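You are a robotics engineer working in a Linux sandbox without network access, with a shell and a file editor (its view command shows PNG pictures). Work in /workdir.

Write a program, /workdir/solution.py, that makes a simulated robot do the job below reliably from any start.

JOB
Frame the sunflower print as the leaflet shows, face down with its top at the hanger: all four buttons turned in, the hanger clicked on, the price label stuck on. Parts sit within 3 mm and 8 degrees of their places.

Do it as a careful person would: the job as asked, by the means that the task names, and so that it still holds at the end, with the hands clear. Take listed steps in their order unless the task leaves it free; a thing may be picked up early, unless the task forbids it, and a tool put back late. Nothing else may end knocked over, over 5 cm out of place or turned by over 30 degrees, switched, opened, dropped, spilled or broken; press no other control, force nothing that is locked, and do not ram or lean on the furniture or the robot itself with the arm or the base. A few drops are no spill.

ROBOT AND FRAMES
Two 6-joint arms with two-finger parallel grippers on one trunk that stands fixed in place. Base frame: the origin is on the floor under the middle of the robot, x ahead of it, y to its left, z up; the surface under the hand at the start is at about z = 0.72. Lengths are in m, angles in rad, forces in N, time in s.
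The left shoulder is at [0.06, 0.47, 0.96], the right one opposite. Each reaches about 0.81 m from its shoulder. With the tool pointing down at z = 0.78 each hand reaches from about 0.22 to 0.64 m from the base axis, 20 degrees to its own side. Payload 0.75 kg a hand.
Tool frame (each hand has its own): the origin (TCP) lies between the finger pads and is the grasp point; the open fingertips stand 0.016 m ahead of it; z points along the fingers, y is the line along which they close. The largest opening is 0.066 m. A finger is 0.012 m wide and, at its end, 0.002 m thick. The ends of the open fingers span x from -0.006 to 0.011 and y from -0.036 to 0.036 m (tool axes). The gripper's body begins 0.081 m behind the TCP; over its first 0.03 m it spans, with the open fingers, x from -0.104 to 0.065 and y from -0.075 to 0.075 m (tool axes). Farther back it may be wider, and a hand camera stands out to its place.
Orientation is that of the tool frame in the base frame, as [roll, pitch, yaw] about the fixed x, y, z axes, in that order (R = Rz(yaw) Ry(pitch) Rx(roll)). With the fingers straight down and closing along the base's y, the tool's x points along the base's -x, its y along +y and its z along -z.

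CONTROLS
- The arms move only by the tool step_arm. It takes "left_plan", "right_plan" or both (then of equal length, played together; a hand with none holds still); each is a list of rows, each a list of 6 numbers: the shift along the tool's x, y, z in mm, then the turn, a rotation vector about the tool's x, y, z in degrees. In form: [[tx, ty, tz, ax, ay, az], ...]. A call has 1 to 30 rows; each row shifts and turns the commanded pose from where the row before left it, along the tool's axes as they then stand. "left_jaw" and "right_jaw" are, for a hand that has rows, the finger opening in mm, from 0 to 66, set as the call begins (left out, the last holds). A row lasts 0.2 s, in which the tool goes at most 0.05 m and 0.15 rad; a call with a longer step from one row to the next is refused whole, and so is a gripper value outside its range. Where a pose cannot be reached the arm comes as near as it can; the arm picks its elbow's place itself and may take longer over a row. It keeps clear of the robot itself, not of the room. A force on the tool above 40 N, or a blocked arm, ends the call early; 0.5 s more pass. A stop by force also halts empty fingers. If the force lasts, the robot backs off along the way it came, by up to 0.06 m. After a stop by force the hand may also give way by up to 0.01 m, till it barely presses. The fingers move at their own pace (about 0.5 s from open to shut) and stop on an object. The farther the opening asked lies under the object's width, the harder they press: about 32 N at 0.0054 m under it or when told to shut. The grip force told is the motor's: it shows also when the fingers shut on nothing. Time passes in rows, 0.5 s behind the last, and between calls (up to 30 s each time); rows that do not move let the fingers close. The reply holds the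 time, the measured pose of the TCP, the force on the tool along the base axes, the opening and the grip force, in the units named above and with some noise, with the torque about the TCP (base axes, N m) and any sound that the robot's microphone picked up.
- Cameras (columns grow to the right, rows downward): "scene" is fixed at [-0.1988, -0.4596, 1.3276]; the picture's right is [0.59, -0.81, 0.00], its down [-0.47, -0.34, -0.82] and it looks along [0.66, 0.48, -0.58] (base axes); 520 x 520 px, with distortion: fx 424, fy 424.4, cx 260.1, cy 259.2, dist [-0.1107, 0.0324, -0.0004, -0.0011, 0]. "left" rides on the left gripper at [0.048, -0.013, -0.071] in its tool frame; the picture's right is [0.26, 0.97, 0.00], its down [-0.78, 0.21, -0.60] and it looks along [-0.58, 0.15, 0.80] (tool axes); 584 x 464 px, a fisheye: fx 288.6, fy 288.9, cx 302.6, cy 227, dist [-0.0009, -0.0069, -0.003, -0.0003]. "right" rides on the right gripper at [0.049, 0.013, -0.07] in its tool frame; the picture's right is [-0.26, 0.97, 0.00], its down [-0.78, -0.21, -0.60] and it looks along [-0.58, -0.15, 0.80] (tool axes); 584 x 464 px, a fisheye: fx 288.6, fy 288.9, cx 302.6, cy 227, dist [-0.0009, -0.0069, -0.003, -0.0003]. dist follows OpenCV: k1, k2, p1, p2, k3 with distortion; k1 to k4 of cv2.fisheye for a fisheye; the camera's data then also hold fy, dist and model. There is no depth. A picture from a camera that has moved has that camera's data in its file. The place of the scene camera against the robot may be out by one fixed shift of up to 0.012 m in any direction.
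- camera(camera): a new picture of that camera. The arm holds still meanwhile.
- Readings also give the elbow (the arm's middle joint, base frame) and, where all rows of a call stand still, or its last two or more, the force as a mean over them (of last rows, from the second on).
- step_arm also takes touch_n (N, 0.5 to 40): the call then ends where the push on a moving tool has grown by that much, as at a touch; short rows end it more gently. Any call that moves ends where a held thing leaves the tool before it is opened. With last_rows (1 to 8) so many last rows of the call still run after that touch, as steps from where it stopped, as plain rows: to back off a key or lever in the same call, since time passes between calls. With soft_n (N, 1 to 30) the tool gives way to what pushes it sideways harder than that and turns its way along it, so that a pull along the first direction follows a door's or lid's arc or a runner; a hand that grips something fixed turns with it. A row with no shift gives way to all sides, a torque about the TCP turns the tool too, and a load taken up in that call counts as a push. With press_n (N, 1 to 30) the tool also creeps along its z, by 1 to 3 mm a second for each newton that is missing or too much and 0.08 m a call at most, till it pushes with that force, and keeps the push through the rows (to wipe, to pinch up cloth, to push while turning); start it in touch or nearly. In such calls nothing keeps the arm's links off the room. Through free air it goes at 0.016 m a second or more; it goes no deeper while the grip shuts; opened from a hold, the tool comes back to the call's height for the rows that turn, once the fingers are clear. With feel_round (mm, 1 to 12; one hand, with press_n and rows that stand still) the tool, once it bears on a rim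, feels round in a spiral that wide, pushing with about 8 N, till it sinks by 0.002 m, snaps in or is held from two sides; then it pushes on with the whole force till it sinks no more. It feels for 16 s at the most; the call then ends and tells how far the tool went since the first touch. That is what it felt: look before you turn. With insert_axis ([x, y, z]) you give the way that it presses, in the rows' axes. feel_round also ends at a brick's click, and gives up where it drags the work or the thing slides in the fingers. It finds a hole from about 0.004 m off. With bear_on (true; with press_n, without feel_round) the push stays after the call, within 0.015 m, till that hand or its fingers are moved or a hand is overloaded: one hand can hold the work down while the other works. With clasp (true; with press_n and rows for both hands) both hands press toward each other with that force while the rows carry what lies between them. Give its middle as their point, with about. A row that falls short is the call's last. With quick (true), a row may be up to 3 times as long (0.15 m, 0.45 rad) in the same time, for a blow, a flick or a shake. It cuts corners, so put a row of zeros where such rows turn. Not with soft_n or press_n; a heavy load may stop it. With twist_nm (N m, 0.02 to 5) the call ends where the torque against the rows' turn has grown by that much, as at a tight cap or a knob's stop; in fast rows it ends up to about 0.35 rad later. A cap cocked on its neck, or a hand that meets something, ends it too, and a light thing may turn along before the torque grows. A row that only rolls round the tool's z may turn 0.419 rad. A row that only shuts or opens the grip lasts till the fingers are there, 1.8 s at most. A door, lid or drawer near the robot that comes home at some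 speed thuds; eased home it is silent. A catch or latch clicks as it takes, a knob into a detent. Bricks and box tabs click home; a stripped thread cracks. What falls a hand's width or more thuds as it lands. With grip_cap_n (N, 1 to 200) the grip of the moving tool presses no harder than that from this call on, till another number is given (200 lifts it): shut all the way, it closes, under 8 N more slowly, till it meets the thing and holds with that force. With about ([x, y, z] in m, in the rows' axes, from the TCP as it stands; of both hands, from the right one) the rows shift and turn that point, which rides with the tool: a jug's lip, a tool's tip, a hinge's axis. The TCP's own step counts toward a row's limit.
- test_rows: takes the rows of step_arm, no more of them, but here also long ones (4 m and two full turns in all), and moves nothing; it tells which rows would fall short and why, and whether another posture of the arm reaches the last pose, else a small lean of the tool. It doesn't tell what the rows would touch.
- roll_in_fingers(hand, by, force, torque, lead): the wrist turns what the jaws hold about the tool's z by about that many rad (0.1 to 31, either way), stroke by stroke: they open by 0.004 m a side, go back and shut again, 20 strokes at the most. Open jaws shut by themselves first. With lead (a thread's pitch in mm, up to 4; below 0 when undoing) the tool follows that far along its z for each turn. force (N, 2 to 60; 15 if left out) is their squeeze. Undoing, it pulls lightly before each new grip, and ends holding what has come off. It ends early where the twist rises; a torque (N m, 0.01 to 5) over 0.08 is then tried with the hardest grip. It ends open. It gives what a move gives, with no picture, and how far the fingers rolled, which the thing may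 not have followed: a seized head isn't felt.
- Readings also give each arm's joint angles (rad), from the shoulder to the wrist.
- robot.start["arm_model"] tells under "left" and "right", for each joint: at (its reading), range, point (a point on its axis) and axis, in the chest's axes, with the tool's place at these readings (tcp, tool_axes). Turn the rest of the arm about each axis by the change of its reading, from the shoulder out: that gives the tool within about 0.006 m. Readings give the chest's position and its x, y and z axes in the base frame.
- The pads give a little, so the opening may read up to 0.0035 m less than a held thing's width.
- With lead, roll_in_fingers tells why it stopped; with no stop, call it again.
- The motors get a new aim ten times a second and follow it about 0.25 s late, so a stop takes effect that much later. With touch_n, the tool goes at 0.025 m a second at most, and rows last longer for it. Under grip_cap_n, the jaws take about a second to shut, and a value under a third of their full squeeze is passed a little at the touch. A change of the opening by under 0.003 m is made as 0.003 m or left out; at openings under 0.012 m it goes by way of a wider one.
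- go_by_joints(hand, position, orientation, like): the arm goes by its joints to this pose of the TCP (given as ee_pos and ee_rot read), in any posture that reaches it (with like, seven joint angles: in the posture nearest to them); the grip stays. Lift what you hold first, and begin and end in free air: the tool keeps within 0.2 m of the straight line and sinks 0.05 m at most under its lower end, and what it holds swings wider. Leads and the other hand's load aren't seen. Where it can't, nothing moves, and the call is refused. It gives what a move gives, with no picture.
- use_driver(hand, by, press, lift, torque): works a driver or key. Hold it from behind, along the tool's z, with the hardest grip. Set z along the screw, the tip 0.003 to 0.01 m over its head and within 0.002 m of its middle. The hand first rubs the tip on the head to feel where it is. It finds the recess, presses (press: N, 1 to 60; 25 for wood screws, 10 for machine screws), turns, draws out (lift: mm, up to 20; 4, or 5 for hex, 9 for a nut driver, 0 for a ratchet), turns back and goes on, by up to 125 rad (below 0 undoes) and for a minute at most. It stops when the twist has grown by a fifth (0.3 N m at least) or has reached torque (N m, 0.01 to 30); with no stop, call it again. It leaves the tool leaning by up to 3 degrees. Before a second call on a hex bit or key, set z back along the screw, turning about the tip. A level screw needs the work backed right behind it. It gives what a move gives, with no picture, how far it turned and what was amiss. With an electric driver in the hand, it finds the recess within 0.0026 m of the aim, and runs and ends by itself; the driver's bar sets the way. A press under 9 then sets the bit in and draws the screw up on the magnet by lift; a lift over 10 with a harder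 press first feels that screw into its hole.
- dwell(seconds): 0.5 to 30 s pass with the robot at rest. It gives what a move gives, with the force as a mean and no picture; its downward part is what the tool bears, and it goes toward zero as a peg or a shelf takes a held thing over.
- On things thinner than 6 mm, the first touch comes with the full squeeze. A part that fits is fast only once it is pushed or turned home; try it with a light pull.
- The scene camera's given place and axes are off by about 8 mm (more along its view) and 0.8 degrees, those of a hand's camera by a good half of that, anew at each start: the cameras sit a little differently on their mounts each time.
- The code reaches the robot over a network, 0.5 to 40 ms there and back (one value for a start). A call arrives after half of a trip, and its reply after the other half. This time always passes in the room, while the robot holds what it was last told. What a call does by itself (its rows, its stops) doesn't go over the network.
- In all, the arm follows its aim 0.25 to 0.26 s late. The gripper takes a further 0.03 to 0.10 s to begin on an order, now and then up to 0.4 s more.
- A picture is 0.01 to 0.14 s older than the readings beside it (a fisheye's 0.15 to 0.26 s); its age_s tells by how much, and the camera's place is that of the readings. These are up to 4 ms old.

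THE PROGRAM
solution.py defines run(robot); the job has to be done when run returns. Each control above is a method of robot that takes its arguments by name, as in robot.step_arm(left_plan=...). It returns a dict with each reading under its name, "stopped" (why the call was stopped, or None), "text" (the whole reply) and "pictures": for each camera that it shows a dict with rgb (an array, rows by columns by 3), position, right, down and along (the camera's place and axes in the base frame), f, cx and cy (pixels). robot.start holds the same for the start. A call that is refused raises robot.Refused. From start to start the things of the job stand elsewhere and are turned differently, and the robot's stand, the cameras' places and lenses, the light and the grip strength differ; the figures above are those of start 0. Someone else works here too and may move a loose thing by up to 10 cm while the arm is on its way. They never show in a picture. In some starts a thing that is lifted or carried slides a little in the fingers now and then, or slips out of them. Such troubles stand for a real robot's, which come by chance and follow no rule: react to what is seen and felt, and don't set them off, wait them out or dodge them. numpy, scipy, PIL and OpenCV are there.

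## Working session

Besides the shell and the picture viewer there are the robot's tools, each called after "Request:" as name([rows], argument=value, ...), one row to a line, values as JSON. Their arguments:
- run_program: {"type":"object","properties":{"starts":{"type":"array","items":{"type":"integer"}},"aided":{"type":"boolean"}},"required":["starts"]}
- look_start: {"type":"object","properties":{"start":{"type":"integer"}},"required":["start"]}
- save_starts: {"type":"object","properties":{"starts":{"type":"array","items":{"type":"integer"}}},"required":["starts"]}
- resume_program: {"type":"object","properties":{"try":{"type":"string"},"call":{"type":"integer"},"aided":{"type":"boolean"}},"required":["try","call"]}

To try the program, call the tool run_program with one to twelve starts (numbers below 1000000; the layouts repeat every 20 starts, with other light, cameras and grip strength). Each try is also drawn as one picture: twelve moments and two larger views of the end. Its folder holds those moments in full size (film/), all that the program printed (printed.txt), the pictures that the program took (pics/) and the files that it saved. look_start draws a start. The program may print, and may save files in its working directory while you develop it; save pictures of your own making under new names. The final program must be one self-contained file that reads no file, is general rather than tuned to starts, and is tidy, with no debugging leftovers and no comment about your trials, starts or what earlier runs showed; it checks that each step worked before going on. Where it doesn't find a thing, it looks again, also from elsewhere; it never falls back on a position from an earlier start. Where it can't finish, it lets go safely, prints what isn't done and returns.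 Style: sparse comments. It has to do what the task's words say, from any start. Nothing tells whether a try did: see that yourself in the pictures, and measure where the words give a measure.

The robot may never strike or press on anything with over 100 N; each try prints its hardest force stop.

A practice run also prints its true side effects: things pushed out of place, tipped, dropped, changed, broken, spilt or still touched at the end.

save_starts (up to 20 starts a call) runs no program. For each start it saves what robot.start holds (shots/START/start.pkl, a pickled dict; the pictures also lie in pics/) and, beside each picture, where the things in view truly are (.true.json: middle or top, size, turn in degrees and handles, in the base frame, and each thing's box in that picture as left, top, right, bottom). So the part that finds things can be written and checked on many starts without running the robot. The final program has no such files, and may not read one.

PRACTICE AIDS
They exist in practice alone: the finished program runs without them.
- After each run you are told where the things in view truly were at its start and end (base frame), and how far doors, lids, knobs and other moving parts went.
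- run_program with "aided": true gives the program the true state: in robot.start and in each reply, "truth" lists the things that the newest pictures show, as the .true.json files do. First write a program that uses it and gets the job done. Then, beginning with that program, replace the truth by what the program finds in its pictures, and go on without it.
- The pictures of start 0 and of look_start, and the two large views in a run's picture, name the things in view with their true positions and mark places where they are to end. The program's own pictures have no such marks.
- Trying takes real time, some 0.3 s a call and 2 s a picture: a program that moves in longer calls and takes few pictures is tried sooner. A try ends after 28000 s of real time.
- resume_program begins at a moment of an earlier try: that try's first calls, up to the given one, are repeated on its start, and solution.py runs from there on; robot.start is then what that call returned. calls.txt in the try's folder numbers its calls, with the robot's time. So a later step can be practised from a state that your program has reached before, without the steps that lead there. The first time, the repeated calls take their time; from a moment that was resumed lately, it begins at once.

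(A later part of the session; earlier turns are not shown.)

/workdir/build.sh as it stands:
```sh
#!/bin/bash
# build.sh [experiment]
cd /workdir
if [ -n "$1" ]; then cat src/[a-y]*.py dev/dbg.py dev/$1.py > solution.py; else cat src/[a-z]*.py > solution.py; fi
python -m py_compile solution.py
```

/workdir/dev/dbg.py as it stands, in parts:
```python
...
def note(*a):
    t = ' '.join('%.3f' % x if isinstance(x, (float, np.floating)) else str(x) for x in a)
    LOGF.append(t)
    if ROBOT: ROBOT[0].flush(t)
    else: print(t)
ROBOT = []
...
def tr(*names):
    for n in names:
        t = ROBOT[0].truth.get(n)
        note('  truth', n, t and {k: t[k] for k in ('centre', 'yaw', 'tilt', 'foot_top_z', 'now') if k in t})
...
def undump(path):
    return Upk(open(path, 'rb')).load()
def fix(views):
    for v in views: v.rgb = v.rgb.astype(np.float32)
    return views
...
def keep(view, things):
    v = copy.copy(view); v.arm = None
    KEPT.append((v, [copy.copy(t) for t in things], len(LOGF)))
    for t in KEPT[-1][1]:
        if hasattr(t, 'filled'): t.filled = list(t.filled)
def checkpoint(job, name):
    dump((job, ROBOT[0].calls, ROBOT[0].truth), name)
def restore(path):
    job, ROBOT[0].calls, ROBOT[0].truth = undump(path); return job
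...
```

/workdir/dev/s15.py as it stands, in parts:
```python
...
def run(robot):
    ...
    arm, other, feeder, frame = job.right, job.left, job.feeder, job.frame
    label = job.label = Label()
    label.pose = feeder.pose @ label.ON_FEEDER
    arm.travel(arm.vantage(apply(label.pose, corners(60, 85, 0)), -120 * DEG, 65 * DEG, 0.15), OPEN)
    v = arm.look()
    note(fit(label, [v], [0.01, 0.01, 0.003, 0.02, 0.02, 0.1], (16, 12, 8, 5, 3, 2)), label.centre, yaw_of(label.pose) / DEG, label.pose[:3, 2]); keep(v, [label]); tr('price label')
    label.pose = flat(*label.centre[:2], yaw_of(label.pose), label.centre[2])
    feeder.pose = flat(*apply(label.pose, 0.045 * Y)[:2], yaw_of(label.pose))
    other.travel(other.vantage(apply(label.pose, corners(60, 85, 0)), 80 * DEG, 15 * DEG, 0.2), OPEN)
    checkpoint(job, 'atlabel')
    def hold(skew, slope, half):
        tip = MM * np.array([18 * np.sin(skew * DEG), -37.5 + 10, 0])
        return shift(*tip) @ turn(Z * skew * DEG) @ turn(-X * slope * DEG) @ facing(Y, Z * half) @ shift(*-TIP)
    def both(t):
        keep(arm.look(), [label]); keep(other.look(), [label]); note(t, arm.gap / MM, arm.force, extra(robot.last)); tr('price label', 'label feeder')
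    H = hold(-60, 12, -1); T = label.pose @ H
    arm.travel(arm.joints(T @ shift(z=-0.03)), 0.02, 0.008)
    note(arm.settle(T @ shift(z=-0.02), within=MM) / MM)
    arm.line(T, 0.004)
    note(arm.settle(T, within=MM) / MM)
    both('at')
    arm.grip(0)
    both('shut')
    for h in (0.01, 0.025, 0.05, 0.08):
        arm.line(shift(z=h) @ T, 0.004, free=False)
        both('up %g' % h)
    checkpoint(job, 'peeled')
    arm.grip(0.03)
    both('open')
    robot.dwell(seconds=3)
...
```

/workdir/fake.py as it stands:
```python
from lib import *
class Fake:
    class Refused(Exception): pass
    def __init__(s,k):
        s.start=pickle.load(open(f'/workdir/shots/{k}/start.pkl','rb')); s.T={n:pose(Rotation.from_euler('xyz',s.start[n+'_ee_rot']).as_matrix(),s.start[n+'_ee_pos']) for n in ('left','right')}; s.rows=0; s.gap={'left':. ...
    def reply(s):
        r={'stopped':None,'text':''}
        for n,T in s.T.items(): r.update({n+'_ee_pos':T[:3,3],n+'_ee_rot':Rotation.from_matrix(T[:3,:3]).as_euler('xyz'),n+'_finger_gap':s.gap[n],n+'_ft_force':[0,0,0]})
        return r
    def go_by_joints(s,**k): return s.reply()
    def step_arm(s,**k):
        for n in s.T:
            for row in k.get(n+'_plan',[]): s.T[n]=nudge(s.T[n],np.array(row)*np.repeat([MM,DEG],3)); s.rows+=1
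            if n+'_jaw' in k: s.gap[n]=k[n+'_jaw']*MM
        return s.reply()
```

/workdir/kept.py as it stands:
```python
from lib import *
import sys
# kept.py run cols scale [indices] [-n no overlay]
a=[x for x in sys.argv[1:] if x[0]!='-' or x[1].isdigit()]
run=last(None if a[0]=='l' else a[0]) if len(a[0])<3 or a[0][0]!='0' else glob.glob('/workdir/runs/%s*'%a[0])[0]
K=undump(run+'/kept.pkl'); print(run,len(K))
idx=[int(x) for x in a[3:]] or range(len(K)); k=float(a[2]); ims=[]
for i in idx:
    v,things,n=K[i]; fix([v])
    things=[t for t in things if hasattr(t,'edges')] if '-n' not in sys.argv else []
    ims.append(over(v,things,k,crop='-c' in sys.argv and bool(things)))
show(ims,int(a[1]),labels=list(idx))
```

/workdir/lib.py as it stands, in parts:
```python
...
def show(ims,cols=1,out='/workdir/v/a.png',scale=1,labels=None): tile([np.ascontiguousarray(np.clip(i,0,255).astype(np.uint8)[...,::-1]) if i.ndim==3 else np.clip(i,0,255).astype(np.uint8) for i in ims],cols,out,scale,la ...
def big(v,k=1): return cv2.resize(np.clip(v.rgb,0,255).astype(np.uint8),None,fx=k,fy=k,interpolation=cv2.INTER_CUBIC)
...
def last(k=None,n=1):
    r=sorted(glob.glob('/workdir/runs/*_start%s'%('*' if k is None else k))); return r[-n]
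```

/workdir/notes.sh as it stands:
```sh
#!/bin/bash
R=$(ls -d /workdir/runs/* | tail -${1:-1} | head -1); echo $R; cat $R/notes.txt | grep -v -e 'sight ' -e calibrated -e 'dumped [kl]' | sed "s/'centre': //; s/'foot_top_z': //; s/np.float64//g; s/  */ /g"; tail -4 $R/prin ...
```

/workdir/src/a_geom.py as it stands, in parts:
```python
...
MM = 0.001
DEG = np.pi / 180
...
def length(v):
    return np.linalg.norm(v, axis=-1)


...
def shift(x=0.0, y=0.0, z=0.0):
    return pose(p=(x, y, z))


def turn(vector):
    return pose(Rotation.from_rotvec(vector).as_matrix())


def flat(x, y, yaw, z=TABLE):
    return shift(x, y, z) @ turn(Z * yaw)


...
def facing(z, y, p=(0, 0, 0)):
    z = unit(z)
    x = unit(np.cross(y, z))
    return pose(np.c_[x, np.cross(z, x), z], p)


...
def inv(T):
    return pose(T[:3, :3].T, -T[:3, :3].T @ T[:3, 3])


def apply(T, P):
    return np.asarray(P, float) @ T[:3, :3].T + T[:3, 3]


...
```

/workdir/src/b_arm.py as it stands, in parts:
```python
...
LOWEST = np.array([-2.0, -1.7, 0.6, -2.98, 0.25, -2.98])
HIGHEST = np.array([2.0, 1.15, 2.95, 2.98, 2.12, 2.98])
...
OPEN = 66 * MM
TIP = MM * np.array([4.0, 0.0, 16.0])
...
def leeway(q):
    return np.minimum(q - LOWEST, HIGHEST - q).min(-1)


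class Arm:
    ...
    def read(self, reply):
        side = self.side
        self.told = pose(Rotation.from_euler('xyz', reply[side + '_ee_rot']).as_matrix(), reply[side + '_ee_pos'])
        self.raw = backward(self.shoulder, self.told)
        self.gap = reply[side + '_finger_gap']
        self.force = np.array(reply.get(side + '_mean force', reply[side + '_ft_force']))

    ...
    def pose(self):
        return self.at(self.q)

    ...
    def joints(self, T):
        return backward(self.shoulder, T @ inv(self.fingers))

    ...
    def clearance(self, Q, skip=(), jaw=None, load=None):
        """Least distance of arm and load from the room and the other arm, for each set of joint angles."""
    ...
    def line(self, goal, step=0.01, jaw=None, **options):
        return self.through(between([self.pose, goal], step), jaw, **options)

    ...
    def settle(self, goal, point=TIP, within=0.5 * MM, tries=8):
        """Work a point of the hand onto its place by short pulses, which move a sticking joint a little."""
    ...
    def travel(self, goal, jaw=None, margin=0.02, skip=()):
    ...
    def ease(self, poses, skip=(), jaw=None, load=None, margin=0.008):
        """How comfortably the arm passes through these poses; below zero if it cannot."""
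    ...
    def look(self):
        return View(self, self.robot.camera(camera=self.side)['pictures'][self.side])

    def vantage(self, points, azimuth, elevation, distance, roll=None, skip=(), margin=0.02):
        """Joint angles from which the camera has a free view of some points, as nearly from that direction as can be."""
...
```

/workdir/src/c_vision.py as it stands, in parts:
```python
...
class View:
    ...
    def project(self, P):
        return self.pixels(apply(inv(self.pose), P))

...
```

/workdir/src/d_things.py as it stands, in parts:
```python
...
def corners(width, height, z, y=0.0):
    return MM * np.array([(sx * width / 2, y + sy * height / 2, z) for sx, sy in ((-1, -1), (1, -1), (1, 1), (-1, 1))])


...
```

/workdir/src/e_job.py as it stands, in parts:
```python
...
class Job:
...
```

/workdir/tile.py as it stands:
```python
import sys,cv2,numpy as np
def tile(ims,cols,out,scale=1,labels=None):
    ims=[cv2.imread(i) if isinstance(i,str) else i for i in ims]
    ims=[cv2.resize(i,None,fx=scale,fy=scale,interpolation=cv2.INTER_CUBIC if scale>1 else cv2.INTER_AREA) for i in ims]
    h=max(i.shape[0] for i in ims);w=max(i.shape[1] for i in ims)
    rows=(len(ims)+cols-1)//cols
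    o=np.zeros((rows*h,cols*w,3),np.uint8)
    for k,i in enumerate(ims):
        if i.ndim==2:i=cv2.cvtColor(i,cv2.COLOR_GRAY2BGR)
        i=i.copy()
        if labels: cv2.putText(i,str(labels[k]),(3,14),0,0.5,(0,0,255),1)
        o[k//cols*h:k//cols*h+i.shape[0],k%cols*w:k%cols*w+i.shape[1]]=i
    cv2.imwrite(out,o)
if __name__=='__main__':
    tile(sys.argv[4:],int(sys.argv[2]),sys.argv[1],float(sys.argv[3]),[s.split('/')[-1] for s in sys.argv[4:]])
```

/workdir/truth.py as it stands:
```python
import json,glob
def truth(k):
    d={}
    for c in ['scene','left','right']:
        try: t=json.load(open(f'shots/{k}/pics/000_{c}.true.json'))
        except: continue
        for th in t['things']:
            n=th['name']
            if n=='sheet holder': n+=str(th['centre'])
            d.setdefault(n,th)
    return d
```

Request:
resume_program(try="036_start15", call=489, aided=true)

```text
start 15: the program crashed; ended at 1014 s after 4 calls; force stops 0; side effects: none; picture: runs/038_start15/film.png
truly, at the start (base frame, m): picture frame middle [0.494, 0.07, 0.728], turned -51.0 degrees; glass pane middle [0.469, 0.365, 0.802], turned -91.0 degrees; window mat middle [0.546, -0.289, 0.802], turned -70.0 degrees; sunflower print middle [0.574, 0.339, 0.802], turned -86.0 degrees; backing board middle [0.68, -0.171, 0.802], turned -59.0 degrees; price label middle [0.326, -0.27, 0.795], turned -111.0 degrees; picture hanger middle [0.322, 0.352, 0.725], turned 114.0 degrees; label feeder middle [0.368, -0.286, 0.757], turned -111.0 degrees; top turn button middle [0.46, -0.024, 0.741], turned to 0.0 degrees (shut 0.0, open 90.0); left turn button middle [0.458, 0.119, 0.741], turned to 0.0 degrees (shut 0.0, open 90.0); hanger block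 middle [0.39, 0.34, 0.729], turned -90.0 degrees; sheet holder middle [0.544, -0.29, 0.731], turned -70.0 degrees; bottom turn button middle [0.549, 0.14, 0.741], turned to 0.0 degrees (shut 0.0, open 90.0); right turn button middle [0.531, 0.022, 0.741], turned to 0.0 degrees (shut 0.0, open 90.0); sheet holder middle [0.47, 0.365, 0.731], turned -91.0 degrees; sheet holder middle [0.576, 0.339, 0.731], turned -86.0 degrees
truly, at the end (base frame, m): picture frame middle [0.474, 0.007, 0.728], turned -78.0 degrees; backing board middle [0.474, 0.006, 0.733], turned -78.0 degrees; price label middle [0.326, -0.27, 0.795], turned -111.0 degrees; picture hanger middle [0.384, -0.012, 0.738], turned 102.0 degrees; label feeder middle [0.368, -0.286, 0.757], turned -111.0 degrees; top turn button middle [0.408, -0.05, 0.741], turned to 88.6 degrees (shut 0.0, open 90.0); right turn button middle [0.473, -0.046, 0.741], turned to 84.4 degrees (shut 0.0, open 90.0); sheet holder middle [0.544, -0.29, 0.731], turned -70.0 degrees; left turn button middle [0.475, 0.059, 0.741], turned to 86.3 degrees (shut 0.0, open 90.0); bottom turn button middle [0.546, 0.032, 0.741], turned to 86.4 degrees (shut 0.0, open 90.0); sheet holder middle [0.663, -0.181, 0.731], turned -88.0 degrees
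truly, parts that move: top turn button turns from 0 (shut) to 90 (open) degrees: 0 at the start, 0 to 88.6 on the way, 88.6 at the end; left turn button turns from 0 (shut) to 90 (open) degrees: 0 at the start, 0 to 86.3 on the way, 86.3 at the end; bottom turn button turns from 0 (shut) to 90 (open) degrees: 0 at the start, 0 to 86.4 on the way, 86.4 at the end; right turn button turns from 0 (shut) to 90 (open) degrees: 0 at the start, 0 to 84.4 on the way, 84.4 at the end
Traceback (most recent call last):
  File "solution.py", line 1584, in run
    try: body(robot)
         ~~~~^^^^^^^
  File "solution.py", line 1611, in run
    arm.travel(arm.joints(T @ shift(z=-0.03)), 0.02, 0.008)
    ~~~~~~~~~~^^^^^^^^^^^^^^^^^^^^^^^^^^^^^^^^^^^^^^^^^^^^^
  File "solution.py", line 394, in travel
    corners = self.route(goal, margin, skip)
  File "solution.py", line 390, in route
    raise Trouble('no free way for the %s arm' % self.side)
<run_path>.Trouble: no free way for the right arm
```

```bash
cd /workdir && ./notes.sh; cat > t25.py <<'E'
from fake import *
ROBOT.append(None)
job,_,_=undump(last()+'/atlabel.pkl'); ROBOT.clear()
arm=job.right; label=job.label
def hold(skew, slope, half):
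    tip = MM * np.array([18 * np.sin(skew * DEG), -37.5 + 10, 0])
    return shift(*tip) @ turn(Z * skew * DEG) @ turn(-X * slope * DEG) @ facing(Y, Z * half) @ shift(*-TIP)
print(arm.q)
for sk,sl in ((-60,12),(-70,12),(-60,25),(-80,25),(-45,30),(0,65)):
  for h in (1,-1):
    for d in (0,.03):
        q=arm.joints(label.pose@hold(sk,sl,h)@shift(z=-d)); print(sk,sl,h,d,q.round(2),leeway(q).round(2),arm.clearance(q,(),0.02).round(3))
E
python t25.py
```

```text
/workdir/runs/038_start15
[491 1004s] 1.000 [ 0.3288 -0.2692 0.7968] -110.746 [-0.0056 0.0008 1. ]
[491 1004s] truth price label {[0.326, -0.27, 0.795], 'yaw': -111.0, 'tilt': 0, [0.795, 0.796]}
[493 1014s] dumped atlabel
    corners = self.route(goal, margin, skip)
  File "solution.py", line 390, in route
    raise Trouble('no free way for the %s arm' % self.side)
<run_path>.Trouble: no free way for the right arm
[ 0.5446  0.0148  2.2216  0.153   0.737  -0.6095]
-60 12 1 0 [ 1.12  1.01  1.42 -0.65  1.95 -1.99] 0.14 [-0.012]
-60 12 1 0.03 [ 1.15  1.05  1.29 -0.64  2.03 -2.03] 0.09 [-0.014]
-60 12 -1 0 [ 1.11  1.02  1.4  -0.67  1.94  1.14] 0.13 [-0.012]
-60 12 -1 0.03 [ 1.14  1.06  1.27 -0.66  2.03  1.1 ] 0.09 [-0.014]
-70 12 1 0 [ 1.05  1.06  1.3  -0.56  2.05 -1.96] 0.07 [-0.013]
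-70 12 1 0.03 [ 1.08  1.12  1.13 -0.56  2.15 -2.01] -0.03 [-0.012]
-70 12 -1 0 [ 1.04  1.07  1.28 -0.58  2.05  1.16] 0.07 [-0.013]
-70 12 -1 0.03 [ 1.07  1.13  1.11 -0.58  2.15  1.12] -0.03 [-0.012]
-60 25 1 0 [ 1.1   0.86  1.54 -0.58  1.75 -1.99] 0.29 [-0.011]
-60 25 1 0.03 [ 1.13  0.89  1.43 -0.56  1.84 -2.02] 0.26 [-0.013]
-60 25 -1 0 [ 1.09  0.87  1.52 -0.59  1.75  1.14] 0.28 [-0.012]
-60 25 -1 0.03 [ 1.12  0.89  1.41 -0.57  1.84  1.11] 0.26 [-0.012]
-80 25 1 0 [ 0.98  0.95  1.33 -0.39  1.93 -1.89] 0.19 [-0.012]
-80 25 1 0.03 [ 1.    1.    1.18 -0.39  2.04 -1.92] 0.08 [-0.012]
-80 25 -1 0 [ 0.97  0.96  1.32 -0.41  1.93  1.23] 0.19 [-0.013]
-80 25 -1 0.03 [ 0.99  1.01  1.16 -0.41  2.04  1.2 ] 0.08 [-0.013]
-45 30 1 0 [ 1.16  0.73  1.76 -0.69  1.53 -2.03] 0.42 [-0.014]
-45 30 1 0.03 [ 1.21  0.73  1.68 -0.66  1.61 -2.06] 0.42 [-0.01]
-45 30 -1 0 [ 1.16  0.74  1.74 -0.7   1.53  1.1 ] 0.41 [-0.012]
-45 30 -1 0.03 [ 1.2   0.74  1.67 -0.67  1.61  1.07] 0.41 [-0.013]
0 65 1 0 [ 0.99  0.21  2.35 -0.77  0.64 -2.72] 0.26 [0.006]
0 65 1 0.03 [ 1.04  0.11  2.34 -0.68  0.73 -2.79] 0.19 [0.033]
0 65 -1 0 [ 1.    0.22  2.33 -0.76  0.64  0.41] 0.39 [-0.001]
0 65 -1 0.03 [ 1.04  0.13  2.32 -0.67  0.73  0.34] 0.48 [0.]
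```

```bash
cd /workdir && python - <<'E'
s=open('dev/s15.py').read()
s=s.replace("    other.travel(other.vantage(apply(label.pose, corners(60, 85, 0)), 80 * DEG, 15 * DEG, 0.2), OPEN)\n","")
s=s.replace("    both('at')\n","    other.travel(other.vantage(apply(label.pose, corners(60, 85, 0)), 50 * DEG, 20 * DEG, 0.2, margin=0.03), OPEN)\n    both('at')\n")
open('dev/s15.py','w').write(s)
E
./build.sh s15
```

```text
(no output)
```

Request:
resume_program(try="036_start15", call=489, aided=true)

```text
start 15: the program ran to its end; ended at 1042 s after 34 calls; force stops 0; side effects: framing label is still touched; picture: runs/039_start15/film.png
truly, at the start (base frame, m): picture frame middle [0.494, 0.07, 0.728], turned -51.0 degrees; glass pane middle [0.469, 0.365, 0.802], turned -91.0 degrees; window mat middle [0.546, -0.289, 0.802], turned -70.0 degrees; sunflower print middle [0.574, 0.339, 0.802], turned -86.0 degrees; backing board middle [0.68, -0.171, 0.802], turned -59.0 degrees; price label middle [0.326, -0.27, 0.795], turned -111.0 degrees; picture hanger middle [0.322, 0.352, 0.725], turned 114.0 degrees; label feeder middle [0.368, -0.286, 0.757], turned -111.0 degrees; top turn button middle [0.46, -0.024, 0.741], turned to 0.0 degrees (shut 0.0, open 90.0); left turn button middle [0.458, 0.119, 0.741], turned to 0.0 degrees (shut 0.0, open 90.0); hanger block middle [0.39, 0.34, 0.729], turned -90.0 degrees; sheet holder middle [0.544, -0.29, 0.731], turned -70.0 degrees; bottom turn button middle [0.549, 0.14, 0.741], turned to 0.0 degrees (shut 0.0, open 90.0); right turn button middle [0.531, 0.022, 0.741], turned to 0.0 degrees (shut 0.0, open 90.0); sheet holder middle [0.47, 0.365, 0.731], turned -91.0 degrees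; sheet holder middle [0.576, 0.339, 0.731], turned -86.0 degrees
truly, at the end (base frame, m): picture frame middle [0.474, 0.007, 0.728], turned -78.0 degrees; backing board middle [0.474, 0.006, 0.733], turned -78.0 degrees; price label middle [0.325, -0.238, 0.839], turned 158.0 degrees; picture hanger middle [0.384, -0.012, 0.738], turned 102.0 degrees; label feeder middle [0.368, -0.286, 0.757], turned -111.0 degrees; top turn button middle [0.408, -0.05, 0.741], turned to 88.6 degrees (shut 0.0, open 90.0); right turn button middle [0.473, -0.046, 0.741], turned to 84.4 degrees (shut 0.0, open 90.0); left turn button middle [0.475, 0.059, 0.741], turned to 86.3 degrees (shut 0.0, open 90.0); sheet holder middle [0.544, -0.29, 0.731], turned -70.0 degrees; bottom turn button middle [0.546, 0.032, 0.741], turned to 86.4 degrees (shut 0.0, open 90.0); sheet holder middle [0.663, -0.181, 0.731], turned -88.0 degrees
truly, parts that move: top turn button turns from 0 (shut) to 90 (open) degrees: 0 at the start, 0 to 88.6 on the way, 88.6 at the end; left turn button turns from 0 (shut) to 90 (open) degrees: 0 at the start, 0 to 86.3 on the way, 86.3 at the end; bottom turn button turns from 0 (shut) to 90 (open) degrees: 0 at the start, 0 to 86.4 on the way, 86.4 at the end; right turn button turns from 0 (shut) to 90 (open) degrees: 0 at the start, 0 to 84.4 on the way, 84.4 at the end
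```

```bash
cd /workdir && ./notes.sh; rm -f v/a.png; python kept.py l 4 0.8 1 2 3 4 5 6 7 8 9 10 11 12 13 14 15 16 -n
```

```text
/workdir/runs/039_start15
[491 1004s] 1.000 [ 0.3288 -0.2692 0.7968] -110.746 [-0.0056 0.0008 1. ]
[491 1004s] truth price label {[0.326, -0.27, 0.795], 'yaw': -111.0, 'tilt': 0, [0.795, 0.796]}
[491 1004s] dumped atlabel
[496 1016s] 0.568
[498 1019s] 0.707
[502 1028s] at 19.800 [ 0.8 0.3 -0.9] ['stops so far: 1, the hardest at 44 N']
[502 1028s] truth price label {[0.326, -0.27, 0.795], 'yaw': -111.0, 'tilt': 0, [0.795, 0.796]}
[502 1028s] truth label feeder {[0.368, -0.286, 0.757], 'yaw': -111.0, 'tilt': 0, [0.72, 0.795]}
[505 1029s] shut 0.000 [1.43 2.88 0.88] ['stops so far: 1, the hardest at 44 N']
[505 1029s] truth price label {[0.326, -0.27, 0.798], 'yaw': -111.0, 'tilt': 0, [0.795, 0.802]}
[505 1029s] truth label feeder {[0.368, -0.286, 0.757], 'yaw': -111.0, 'tilt': 0, [0.72, 0.795]}
[508 1030s] up 0.01 0.000 [ 0.2 0.6 -2.2] ['stops so far: 1, the hardest at 44 N']
[508 1030s] truth price label {[0.326, -0.27, 0.802], 'yaw': -112.0, 'tilt': 10, [0.795, 0.81]}
[508 1030s] truth label feeder {[0.368, -0.286, 0.757], 'yaw': -111.0, 'tilt': 0, [0.72, 0.795]}
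[511 1032s] up 0.025 0.000 [ 0.9 3.8 -2.3] ['stops so far: 1, the hardest at 44 N']
[511 1032s] truth price label {[0.326, -0.269, 0.812], 'yaw': -113.0, 'tilt': 19, [0.799, 0.824]}
[511 1032s] truth label feeder {[0.368, -0.286, 0.757], 'yaw': -111.0, 'tilt': 0, [0.72, 0.795]}
[514 1035s] up 0.05 0.000 [ 2.6 6. -2.5] ['stops so far: 1, the hardest at 44 N']
[514 1035s] truth price label {[0.326, -0.269, 0.836], 'yaw': -113.0, 'tilt': 19, [0.823, 0.849]}
[514 1035s] truth label feeder {[0.368, -0.286, 0.757], 'yaw': -111.0, 'tilt': 0, [0.72, 0.795]}
[517 1037s] up 0.08 0.000 [ 1.1 3. -2.4] ['stops so far: 1, the hardest at 44 N']
[517 1037s] truth price label {[0.326, -0.269, 0.867], 'yaw': -113.0, 'tilt': 19, [0.854, 0.879]}
[517 1037s] truth label feeder {[0.368, -0.286, 0.757], 'yaw': -111.0, 'tilt': 0, [0.72, 0.795]}
[517 1037s] dumped peeled
[520 1038s] open 30.000 [ 0.45 1.23 -1.17] ['stops so far: 1, the hardest at 44 N']
[520 1038s] truth price label {[0.327, -0.242, 0.839], 'yaw': -178.0, 'tilt': 91, [0.804, 0.875]}
[520 1038s] truth label feeder {[0.368, -0.286, 0.757], 'yaw': -111.0, 'tilt': 0, [0.72, 0.795]}
[523 1042s] open later 30.000 [ 0.45 1.23 -1.17] ['stops so far: 1, the hardest at 44 N']
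[523 1042s] truth price label {[0.325, -0.238, 0.839], 'yaw': 159.0, 'tilt': 101, [0.802, 0.875]}
[523 1042s] truth label feeder {[0.368, -0.286, 0.757], 'yaw': -111.0, 'tilt': 0, [0.72, 0.795]}
/workdir/runs/039_start15 17
```

View /workdir/v/a.png

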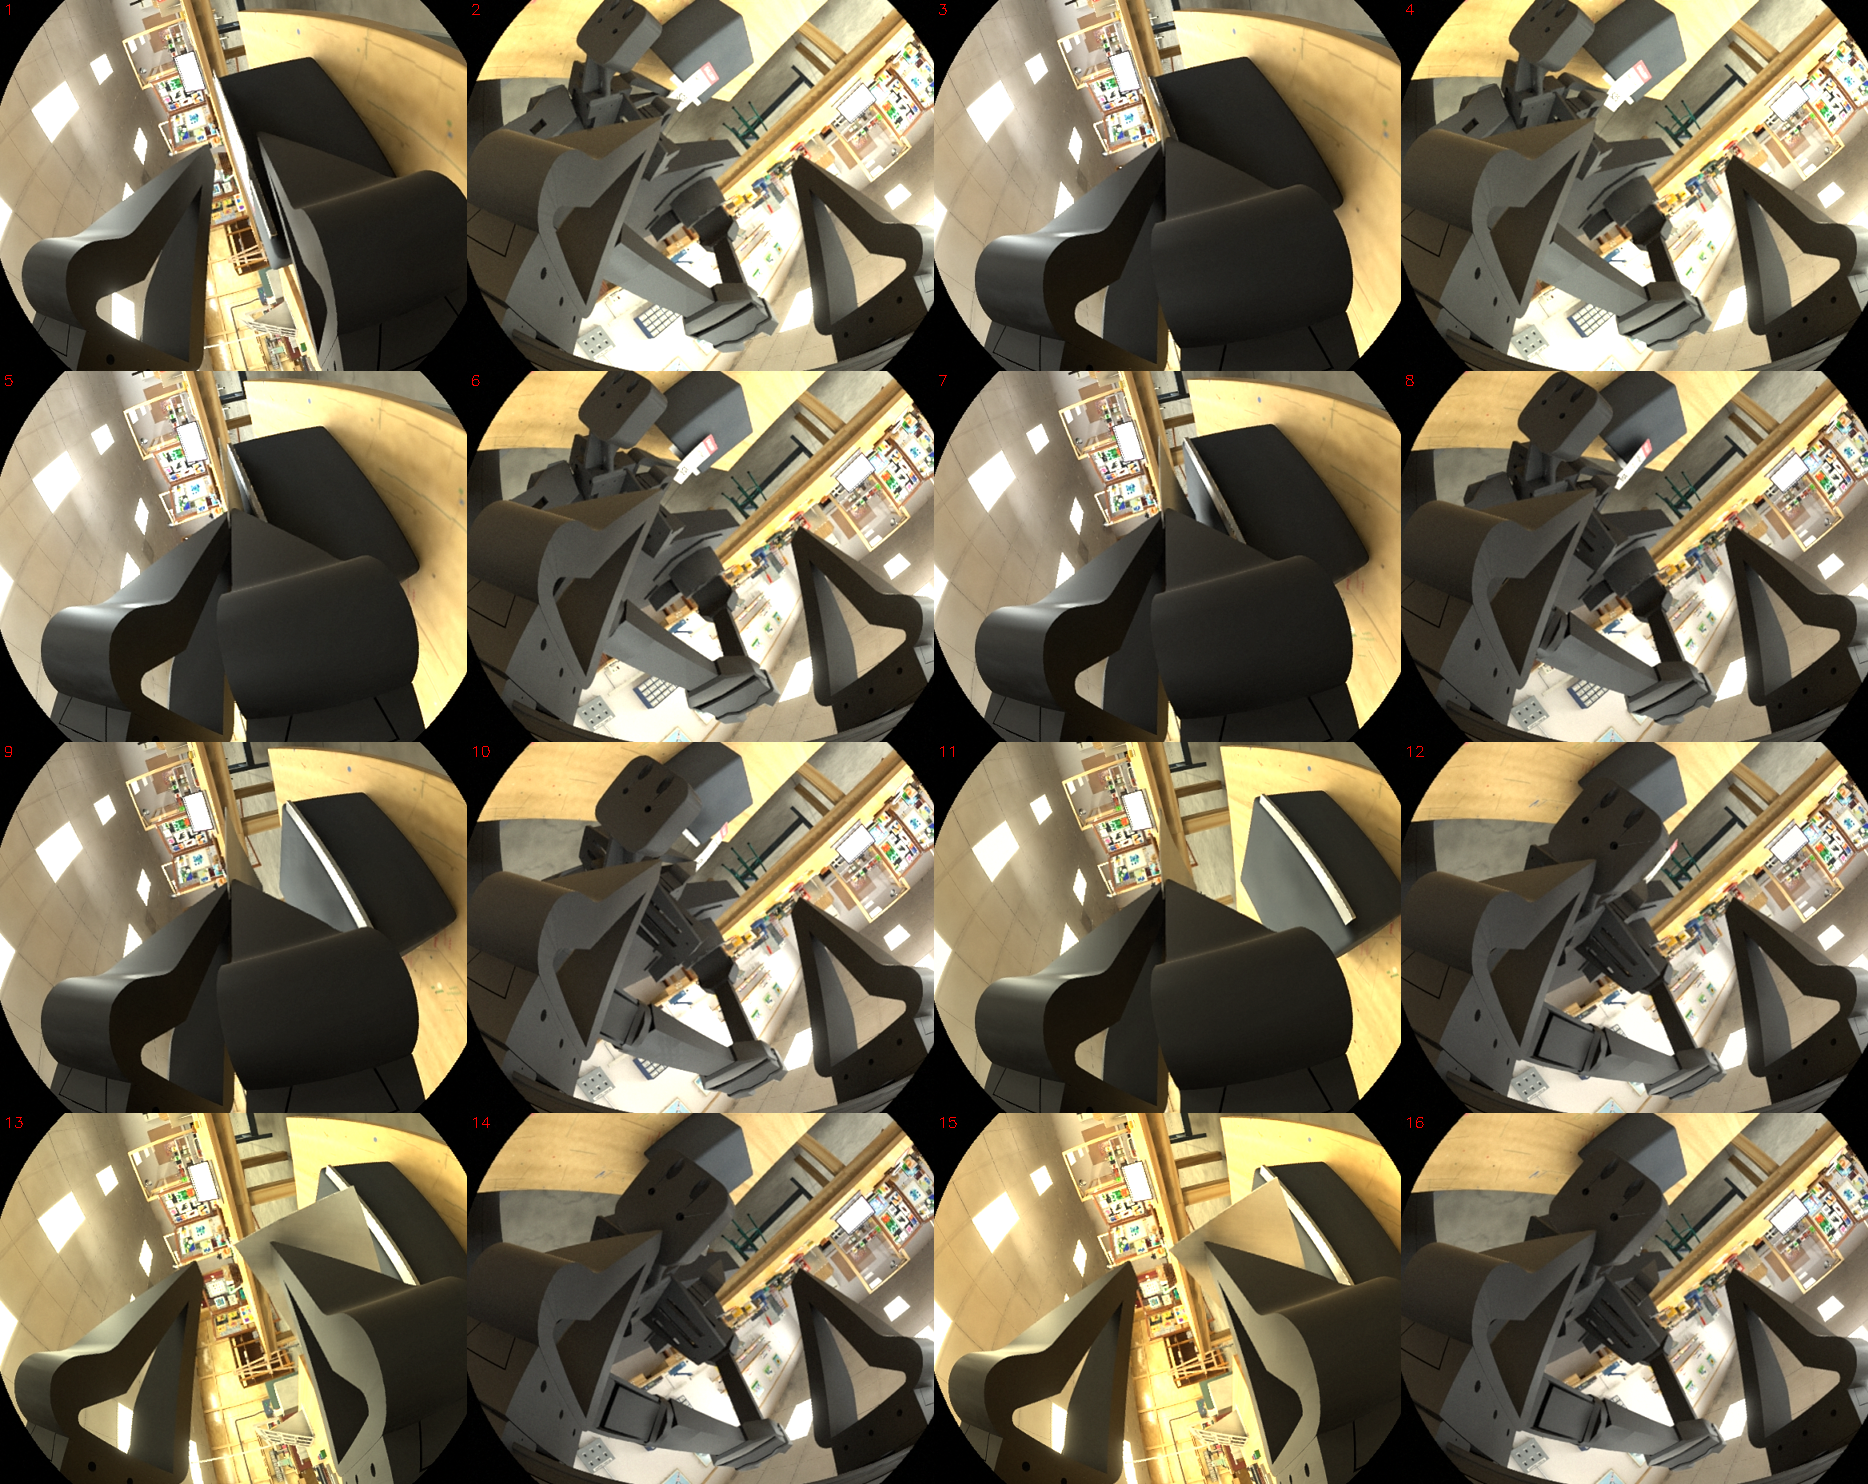

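```bash
cd /workdir && cat > t26.py <<'E'
from fake import *
from truth import truth
job=Job(Fake(15)); job.unseen.known=False
for a in job.arms: a.raw=a.joints(facing(-Z, Y, (0.3, 0.38 * a.sign, 0.99)))
arm=job.right
def hold(skew,slope,half,up=0,fwd=0):
    tip=MM*np.array([0,-37.5+6+fwd,up])
    return shift(*tip)@turn(Z*skew*DEG)@turn(-X*slope*DEG)@facing(Y,Z*half)@shift(*-TIP)
LOWEST[4]=-9; LOWEST[3]=LOWEST[5]=-9; HIGHEST[3]=HIGHEST[5]=9
for k in range(20):
    t=truth(k)
    f=t['price label']; L=flat(*f['centre'][:2],f['yaw']*DEG,.795); out=[]
    for skew,up,fwd in ((0,0,0),(-25,0,0),(25,0,0),(0,25,5),(0,45,15)):
        best='   .     '
        for slope in range(30,90,2):
            T=L@hold(skew,slope,-1,up,fwd)
            if arm.ease([T],[],0.02,margin=0.0)>0: q=arm.joints(T); best='%2d q3 %5.2f q4 %4.2f'%(slope,q[3],q[4]); break
        out.append(best)
    print('%2d'%k,'%.3f %.2f'%tuple(L[:2,3]),'%5d '%f['yaw'],' | '.join(out))
E
python t26.py; grep -rh "SHORT\|Refused" runs/*/notes.txt runs/*/printed.txt | cut -c1-300 | sort | uniq | head -20
```

```text
 0 0.278 -0.32   -69  66 q3 -1.29 q4 0.19 | 66 q3 -1.02 q4 0.43 | 68 q3  0.83 q4 0.11 | 60 q3 -1.32 q4 0.25 | 56 q3 -1.28 q4 0.29
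 1 0.260 -0.31   -59  78 q3 -0.14 q4 0.33 | 76 q3 -0.46 q4 0.39 | 70 q3  0.73 q4 0.19 | 64 q3 -0.72 q4 0.19 | 60 q3 -0.72 q4 0.22
 2 0.321 -0.34  -110  62 q3 -1.02 q4 0.55 | 54 q3 -0.86 q4 0.86 | 62 q3 -1.44 q4 0.32 | 50 q3 -1.20 q4 0.75 | 40 q3 -1.31 q4 0.91
 3 0.315 -0.29   -93  62 q3 -1.14 q4 0.46 | 62 q3 -0.83 q4 0.69 | 62 q3 -1.65 q4 0.21 | 50 q3 -1.39 q4 0.65 | 40 q3 -1.52 q4 0.82
 4 0.318 -0.28  -122  62 q3 -0.73 q4 0.77 | 44 q3 -0.69 q4 1.22 | 62 q3 -0.99 q4 0.54 | 50 q3 -0.89 q4 0.96 | 36 q3 -1.03 q4 1.16
 5 0.318 -0.30  -124  60 q3 -0.80 q4 0.77 | 40 q3 -0.73 q4 1.25 | 62 q3 -1.03 q4 0.52 | 50 q3 -0.91 q4 0.94 | 36 q3 -1.04 q4 1.14
 6 0.255 -0.28   -92  78 q3 -0.39 q4 0.50 | 78 q3 -0.37 q4 0.61 | 82 q3 -0.16 q4 0.46 | 62 q3 -0.89 q4 0.61 | 40 q3 -1.28 q4 0.92
 7 0.310 -0.36   -81  62 q3 -1.81 q4 0.23 | 62 q3 -1.20 q4 0.47 | 62 q3  2.27 q4 0.15 | 60 q3 -1.33 q4 0.25 | 54 q3 -1.49 q4 0.30
 8 0.297 -0.32  -103  62 q3 -1.03 q4 0.55 | 62 q3 -0.75 q4 0.75 | 62 q3 -1.46 q4 0.32 | 50 q3 -1.20 q4 0.75 | 40 q3 -1.30 q4 0.92
 9 0.307 -0.27  -114  62 q3 -0.79 q4 0.72 | 60 q3 -0.61 q4 0.95 | 62 q3 -1.07 q4 0.48 | 50 q3 -0.96 q4 0.90 | 40 q3 -1.07 q4 1.05
10 0.284 -0.34   -74  66 q3 -1.28 q4 0.20 | 64 q3 -1.10 q4 0.46 | 70 q3  0.44 q4 0.14 | 62 q3 -1.10 q4 0.27 | 58 q3 -1.09 q4 0.31
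11 0.269 -0.27   -93  68 q3 -0.78 q4 0.52 | 72 q3 -0.52 q4 0.67 | 76 q3 -0.37 q4 0.38 | 52 q3 -1.14 q4 0.73 | 40 q3 -1.29 q4 0.92
12 0.324 -0.27  -100  62 q3 -0.97 q4 0.56 | 58 q3 -0.79 q4 0.83 | 62 q3 -1.31 q4 0.31 | 50 q3 -1.20 q4 0.74 | 36 q3 -1.39 q4 0.95
13 0.297 -0.31   -60  62 q3 -2.46 q4 0.12 | 62 q3 -1.39 q4 0.36 | 62 q3  1.69 q4 0.25 | 56 q3 -2.41 q4 0.15 | 52 q3 -2.31 q4 0.15
14 0.349 -0.27  -121  44 q3 -1.03 q4 0.98 | 30 q3 -0.82 q4 1.43 | 48 q3 -1.42 q4 0.69 | 30 q3 -1.13 q4 1.20 | 30 q3 -1.14 q4 1.21
15 0.326 -0.27  -111  62 q3 -0.84 q4 0.67 | 48 q3 -0.78 q4 1.07 | 62 q3 -1.12 q4 0.43 | 50 q3 -1.03 q4 0.85 | 36 q3 -1.20 q4 1.05
16 0.294 -0.34   -66  66 q3 -1.34 q4 0.07 | 62 q3 -1.40 q4 0.38 | 62 q3  1.75 q4 0.25 | 60 q3 -1.39 q4 0.10 | 56 q3 -1.25 q4 0.12
17 0.249 -0.33   -90  84 q3 -0.16 q4 0.49 | 86 q3 -0.13 q4 0.55 |    .      | 62 q3 -0.95 q4 0.56 | 40 q3 -1.35 q4 0.90
18 0.313 -0.34  -106  62 q3 -1.09 q4 0.52 | 62 q3 -0.79 q4 0.72 | 62 q3 -1.57 q4 0.28 | 50 q3 -1.27 q4 0.72 | 40 q3 -1.37 q4 0.89
19 0.264 -0.36   -92  74 q3 -0.60 q4 0.38 | 78 q3 -0.42 q4 0.51 | 78 q3 -0.16 q4 0.33 | 66 q3 -0.80 q4 0.48 | 62 q3 -0.83 q4 0.56
<class 'list'> ['Refused', 'start']
Refused: it found no way there; nothing moved
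Refused: row 1 steps farther than a row can; nothing moved
[378 827s] SHORT out of reach, approached as far as the arm can: row 1 (row 1: the arm would meet the robot's body; short by 0.005 m and 0.0 rad)
[383 834s] SHORT out of reach, approached as far as the arm can: row 2 (row 2: joint 2 at its end (1 is at the shoulder); short by 0.006 m and 0.017 rad)
```

```bash
cd /workdir && cat > dev/s16.py <<'E'
def extra(r): return [l for l in r['text'].split('\n') if l[:4] not in ('left', 'righ', 'ches', 'time', 'stop')]
@experiment
def run(robot):
    job = restore('/workdir/runs/039_start15/atlabel.pkl')
    arm, other, feeder, frame, label = job.right, job.left, job.feeder, job.frame, job.label
    def hand(u, w, slope, gap):
        return label.pose @ shift(0, (u - 37.5) * MM, w * MM) @ turn(-X * slope * DEG) @ shift(z=gap / 2 * MM) @ facing(Y, -Z) @ shift(*-TIP)
    def both(t):
        keep(other.look(), [label]); note(t, arm.gap / MM, arm.force, extra(robot.last)); tr('price label')
    s = 78
    arm.travel(arm.joints(hand(-8, 25, s, 60)), 0.06, 0.008)
    other.travel(other.vantage(apply(label.pose, corners(60, 85, 10)), 75 * DEG, 5 * DEG, 0.14, margin=0.012), OPEN, 0.012)
    checkpoint(job, 'side')
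    arm.line(hand(-6, -8, s, 60), 0.005)
    note(arm.settle(hand(-6, -8, s, 60), within=MM) / MM)
    both('at')
    for u, w, sl in ((0, -8, s), (3, -4, s), (6, 4, s), (10, 14, 74), (16, 24, 68), (24, 34, 60)):
        arm.line(hand(u, w, sl, 60), 0.003, free=False)
        both('%g %g' % (u, w)); note(apply(inv(label.pose) @ arm.pose, TIP + Y * 0.03) / MM)
    for g in (40, 20, 8, 0):
        arm.line(hand(24, 34, 60, g), 0.004, g * MM, free=False)
        both('gap')
    arm.line(hand(24, 70, 60, 0), 0.005)
    both('up')
E
./build.sh s16; cat > t27.py <<'E'
from lib import *
import sys
K=undump(last()+'/kept.pkl'); ims=[]; idx=list(map(int,sys.argv[3:])) or range(len(K))
for i in idx:
    v,th,_=K[i]; fix([v]); h=th[-1]; k=float(sys.argv[1]); im=big(v,k)
    U=v.project(apply(h.pose,MM*np.array([(0,-10,20),(0,-10,60)]))); c=U[0]; d=U[1]-U[0]; r=int(length(d)*1.7*k)
    M=cv2.getRotationMatrix2D(tuple(map(float,c*k)),float(np.degrees(np.arctan2(d[0],-d[1]))),1); M[:,2]+=np.array([r,r*0.8])-c*k
    ims.append(cv2.warpAffine(im,M,(2*r,int(1.4*r))))
show(ims,int(sys.argv[2]),labels=list(idx))
E
```

```text
(no output)
```

Request:
resume_program(try="039_start15", call=491, aided=true)

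```text
start 15: the program ran to its end; ended at 1040 s after 28 calls; force stops 0; side effects: framing label is still touched; picture: runs/040_start15/film.png
truly, at the start (base frame, m): picture frame middle [0.494, 0.07, 0.728], turned -51.0 degrees; glass pane middle [0.469, 0.365, 0.802], turned -91.0 degrees; window mat middle [0.546, -0.289, 0.802], turned -70.0 degrees; sunflower print middle [0.574, 0.339, 0.802], turned -86.0 degrees; backing board middle [0.68, -0.171, 0.802], turned -59.0 degrees; price label middle [0.326, -0.27, 0.795], turned -111.0 degrees; picture hanger middle [0.322, 0.352, 0.725], turned 114.0 degrees; label feeder middle [0.368, -0.286, 0.757], turned -111.0 degrees; top turn button middle [0.46, -0.024, 0.741], turned to 0.0 degrees (shut 0.0, open 90.0); left turn button middle [0.458, 0.119, 0.741], turned to 0.0 degrees (shut 0.0, open 90.0); hanger block middle [0.39, 0.34, 0.729], turned -90.0 degrees; sheet holder middle [0.544, -0.29, 0.731], turned -70.0 degrees; bottom turn button middle [0.549, 0.14, 0.741], turned to 0.0 degrees (shut 0.0, open 90.0); right turn button middle [0.531, 0.022, 0.741], turned to 0.0 degrees (shut 0.0, open 90.0); sheet holder middle [0.47, 0.365, 0.731], turned -91.0 degrees; sheet holder middle [0.576, 0.339, 0.731], turned -86.0 degrees
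truly, at the end (base frame, m): picture frame middle [0.474, 0.007, 0.728], turned -78.0 degrees; backing board middle [0.474, 0.006, 0.733], turned -78.0 degrees; price label middle [0.328, -0.271, 0.835], turned -111.0 degrees; picture hanger middle [0.384, -0.012, 0.738], turned 102.0 degrees; label feeder middle [0.368, -0.286, 0.757], turned -111.0 degrees; top turn button middle [0.408, -0.05, 0.741], turned to 88.6 degrees (shut 0.0, open 90.0); right turn button middle [0.473, -0.046, 0.741], turned to 84.4 degrees (shut 0.0, open 90.0); left turn button middle [0.475, 0.059, 0.741], turned to 86.3 degrees (shut 0.0, open 90.0); sheet holder middle [0.544, -0.29, 0.731], turned -70.0 degrees; bottom turn button middle [0.546, 0.032, 0.741], turned to 86.4 degrees (shut 0.0, open 90.0); sheet holder middle [0.663, -0.181, 0.731], turned -88.0 degrees
truly, parts that move: top turn button turns from 0 (shut) to 90 (open) degrees: 0 at the start, 0 to 88.6 on the way, 88.6 at the end; left turn button turns from 0 (shut) to 90 (open) degrees: 0 at the start, 0 to 86.3 on the way, 86.3 at the end; bottom turn button turns from 0 (shut) to 90 (open) degrees: 0 at the start, 0 to 86.4 on the way, 86.4 at the end; right turn button turns from 0 (shut) to 90 (open) degrees: 0 at the start, 0 to 84.4 on the way, 84.4 at the end
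```

```bash
cd /workdir && ./notes.sh; rm -f v/a.png; python t27.py 1.5 4
```

```text
/workdir/runs/040_start15
[494 1017s] dumped side
[496 1020s] 0.211
[497 1020s] at 60.000 [ 0.6 0. -1.3] []
[497 1020s] truth price label {[0.326, -0.27, 0.795], 'yaw': -111.0, 'tilt': 0, [0.795, 0.796]}
[499 1022s] 0 -8 60.000 [-2.7 -2.9 0. ] []
[499 1022s] truth price label {[0.326, -0.27, 0.795], 'yaw': -111.0, 'tilt': 0, [0.795, 0.796]}
[499 1022s] [ 1.8828 -38.7481 -9.1018]
[501 1024s] 3 -4 60.200 [-1.9 -0.1 -2.3] []
[501 1024s] truth price label {[0.326, -0.269, 0.796], 'yaw': -111.0, 'tilt': 0, [0.795, 0.797]}
[501 1024s] [ 1.8085 -36.9039 -5.4356]
[503 1025s] 6 4 60.000 [ 1.2 0.9 -0.8] []
[503 1025s] truth price label {[0.328, -0.27, 0.802], 'yaw': -111.0, 'tilt': 0, [0.795, 0.81]}
[503 1025s] [ 0.2858 -32.3211 3.4984]
[505 1027s] 10 14 60.000 [ 1.3 2. -1. ] []
[505 1027s] truth price label {[0.33, -0.271, 0.805], 'yaw': -111.0, 'tilt': 0, [0.795, 0.815]}
[505 1027s] [ -0.769 -27.7876 14.0933]
[507 1030s] 16 24 60.000 [3.9 3.8 0. ] []
[507 1030s] truth price label {[0.333, -0.272, 0.81], 'yaw': -111.0, 'tilt': 15, [0.795, 0.825]}
[507 1030s] [ -1.0515 -20.9789 24.5402]
[509 1032s] 24 34 60.000 [-1.2 -1.6 -2. ] []
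[509 1032s] truth price label {[0.336, -0.273, 0.816], 'yaw': -111.0, 'tilt': 45, [0.795, 0.836]}
[509 1032s] [ -0.9502 -14.239 34.3744]
[511 1034s] gap 40.100 [ 1.2 0.3 -0.9] []
[511 1034s] truth price label {[0.336, -0.273, 0.816], 'yaw': -111.0, 'tilt': 44, [0.795, 0.836]}
[513 1035s] gap 19.900 [-0.3 0.2 -1.4] []
[513 1035s] truth price label {[0.336, -0.273, 0.816], 'yaw': -111.0, 'tilt': 46, [0.795, 0.836]}
[515 1036s] gap 8.000 [ 2.5 5.7 -1.7] []
[515 1036s] truth price label {[0.336, -0.273, 0.816], 'yaw': -111.0, 'tilt': 45, [0.795, 0.836]}
[517 1038s] gap 0.000 [-0.2 -0.6 -0.7] []
[517 1038s] truth price label {[0.339, -0.275, 0.815], 'yaw': -110.0, 'tilt': 30, [0.795, 0.834]}
[519 1040s] up 0.000 [ 0.2 -1. -2.3] []
[519 1040s] truth price label {[0.328, -0.271, 0.835], 'yaw': -111.0, 'tilt': 63, [0.802, 0.868]}
```

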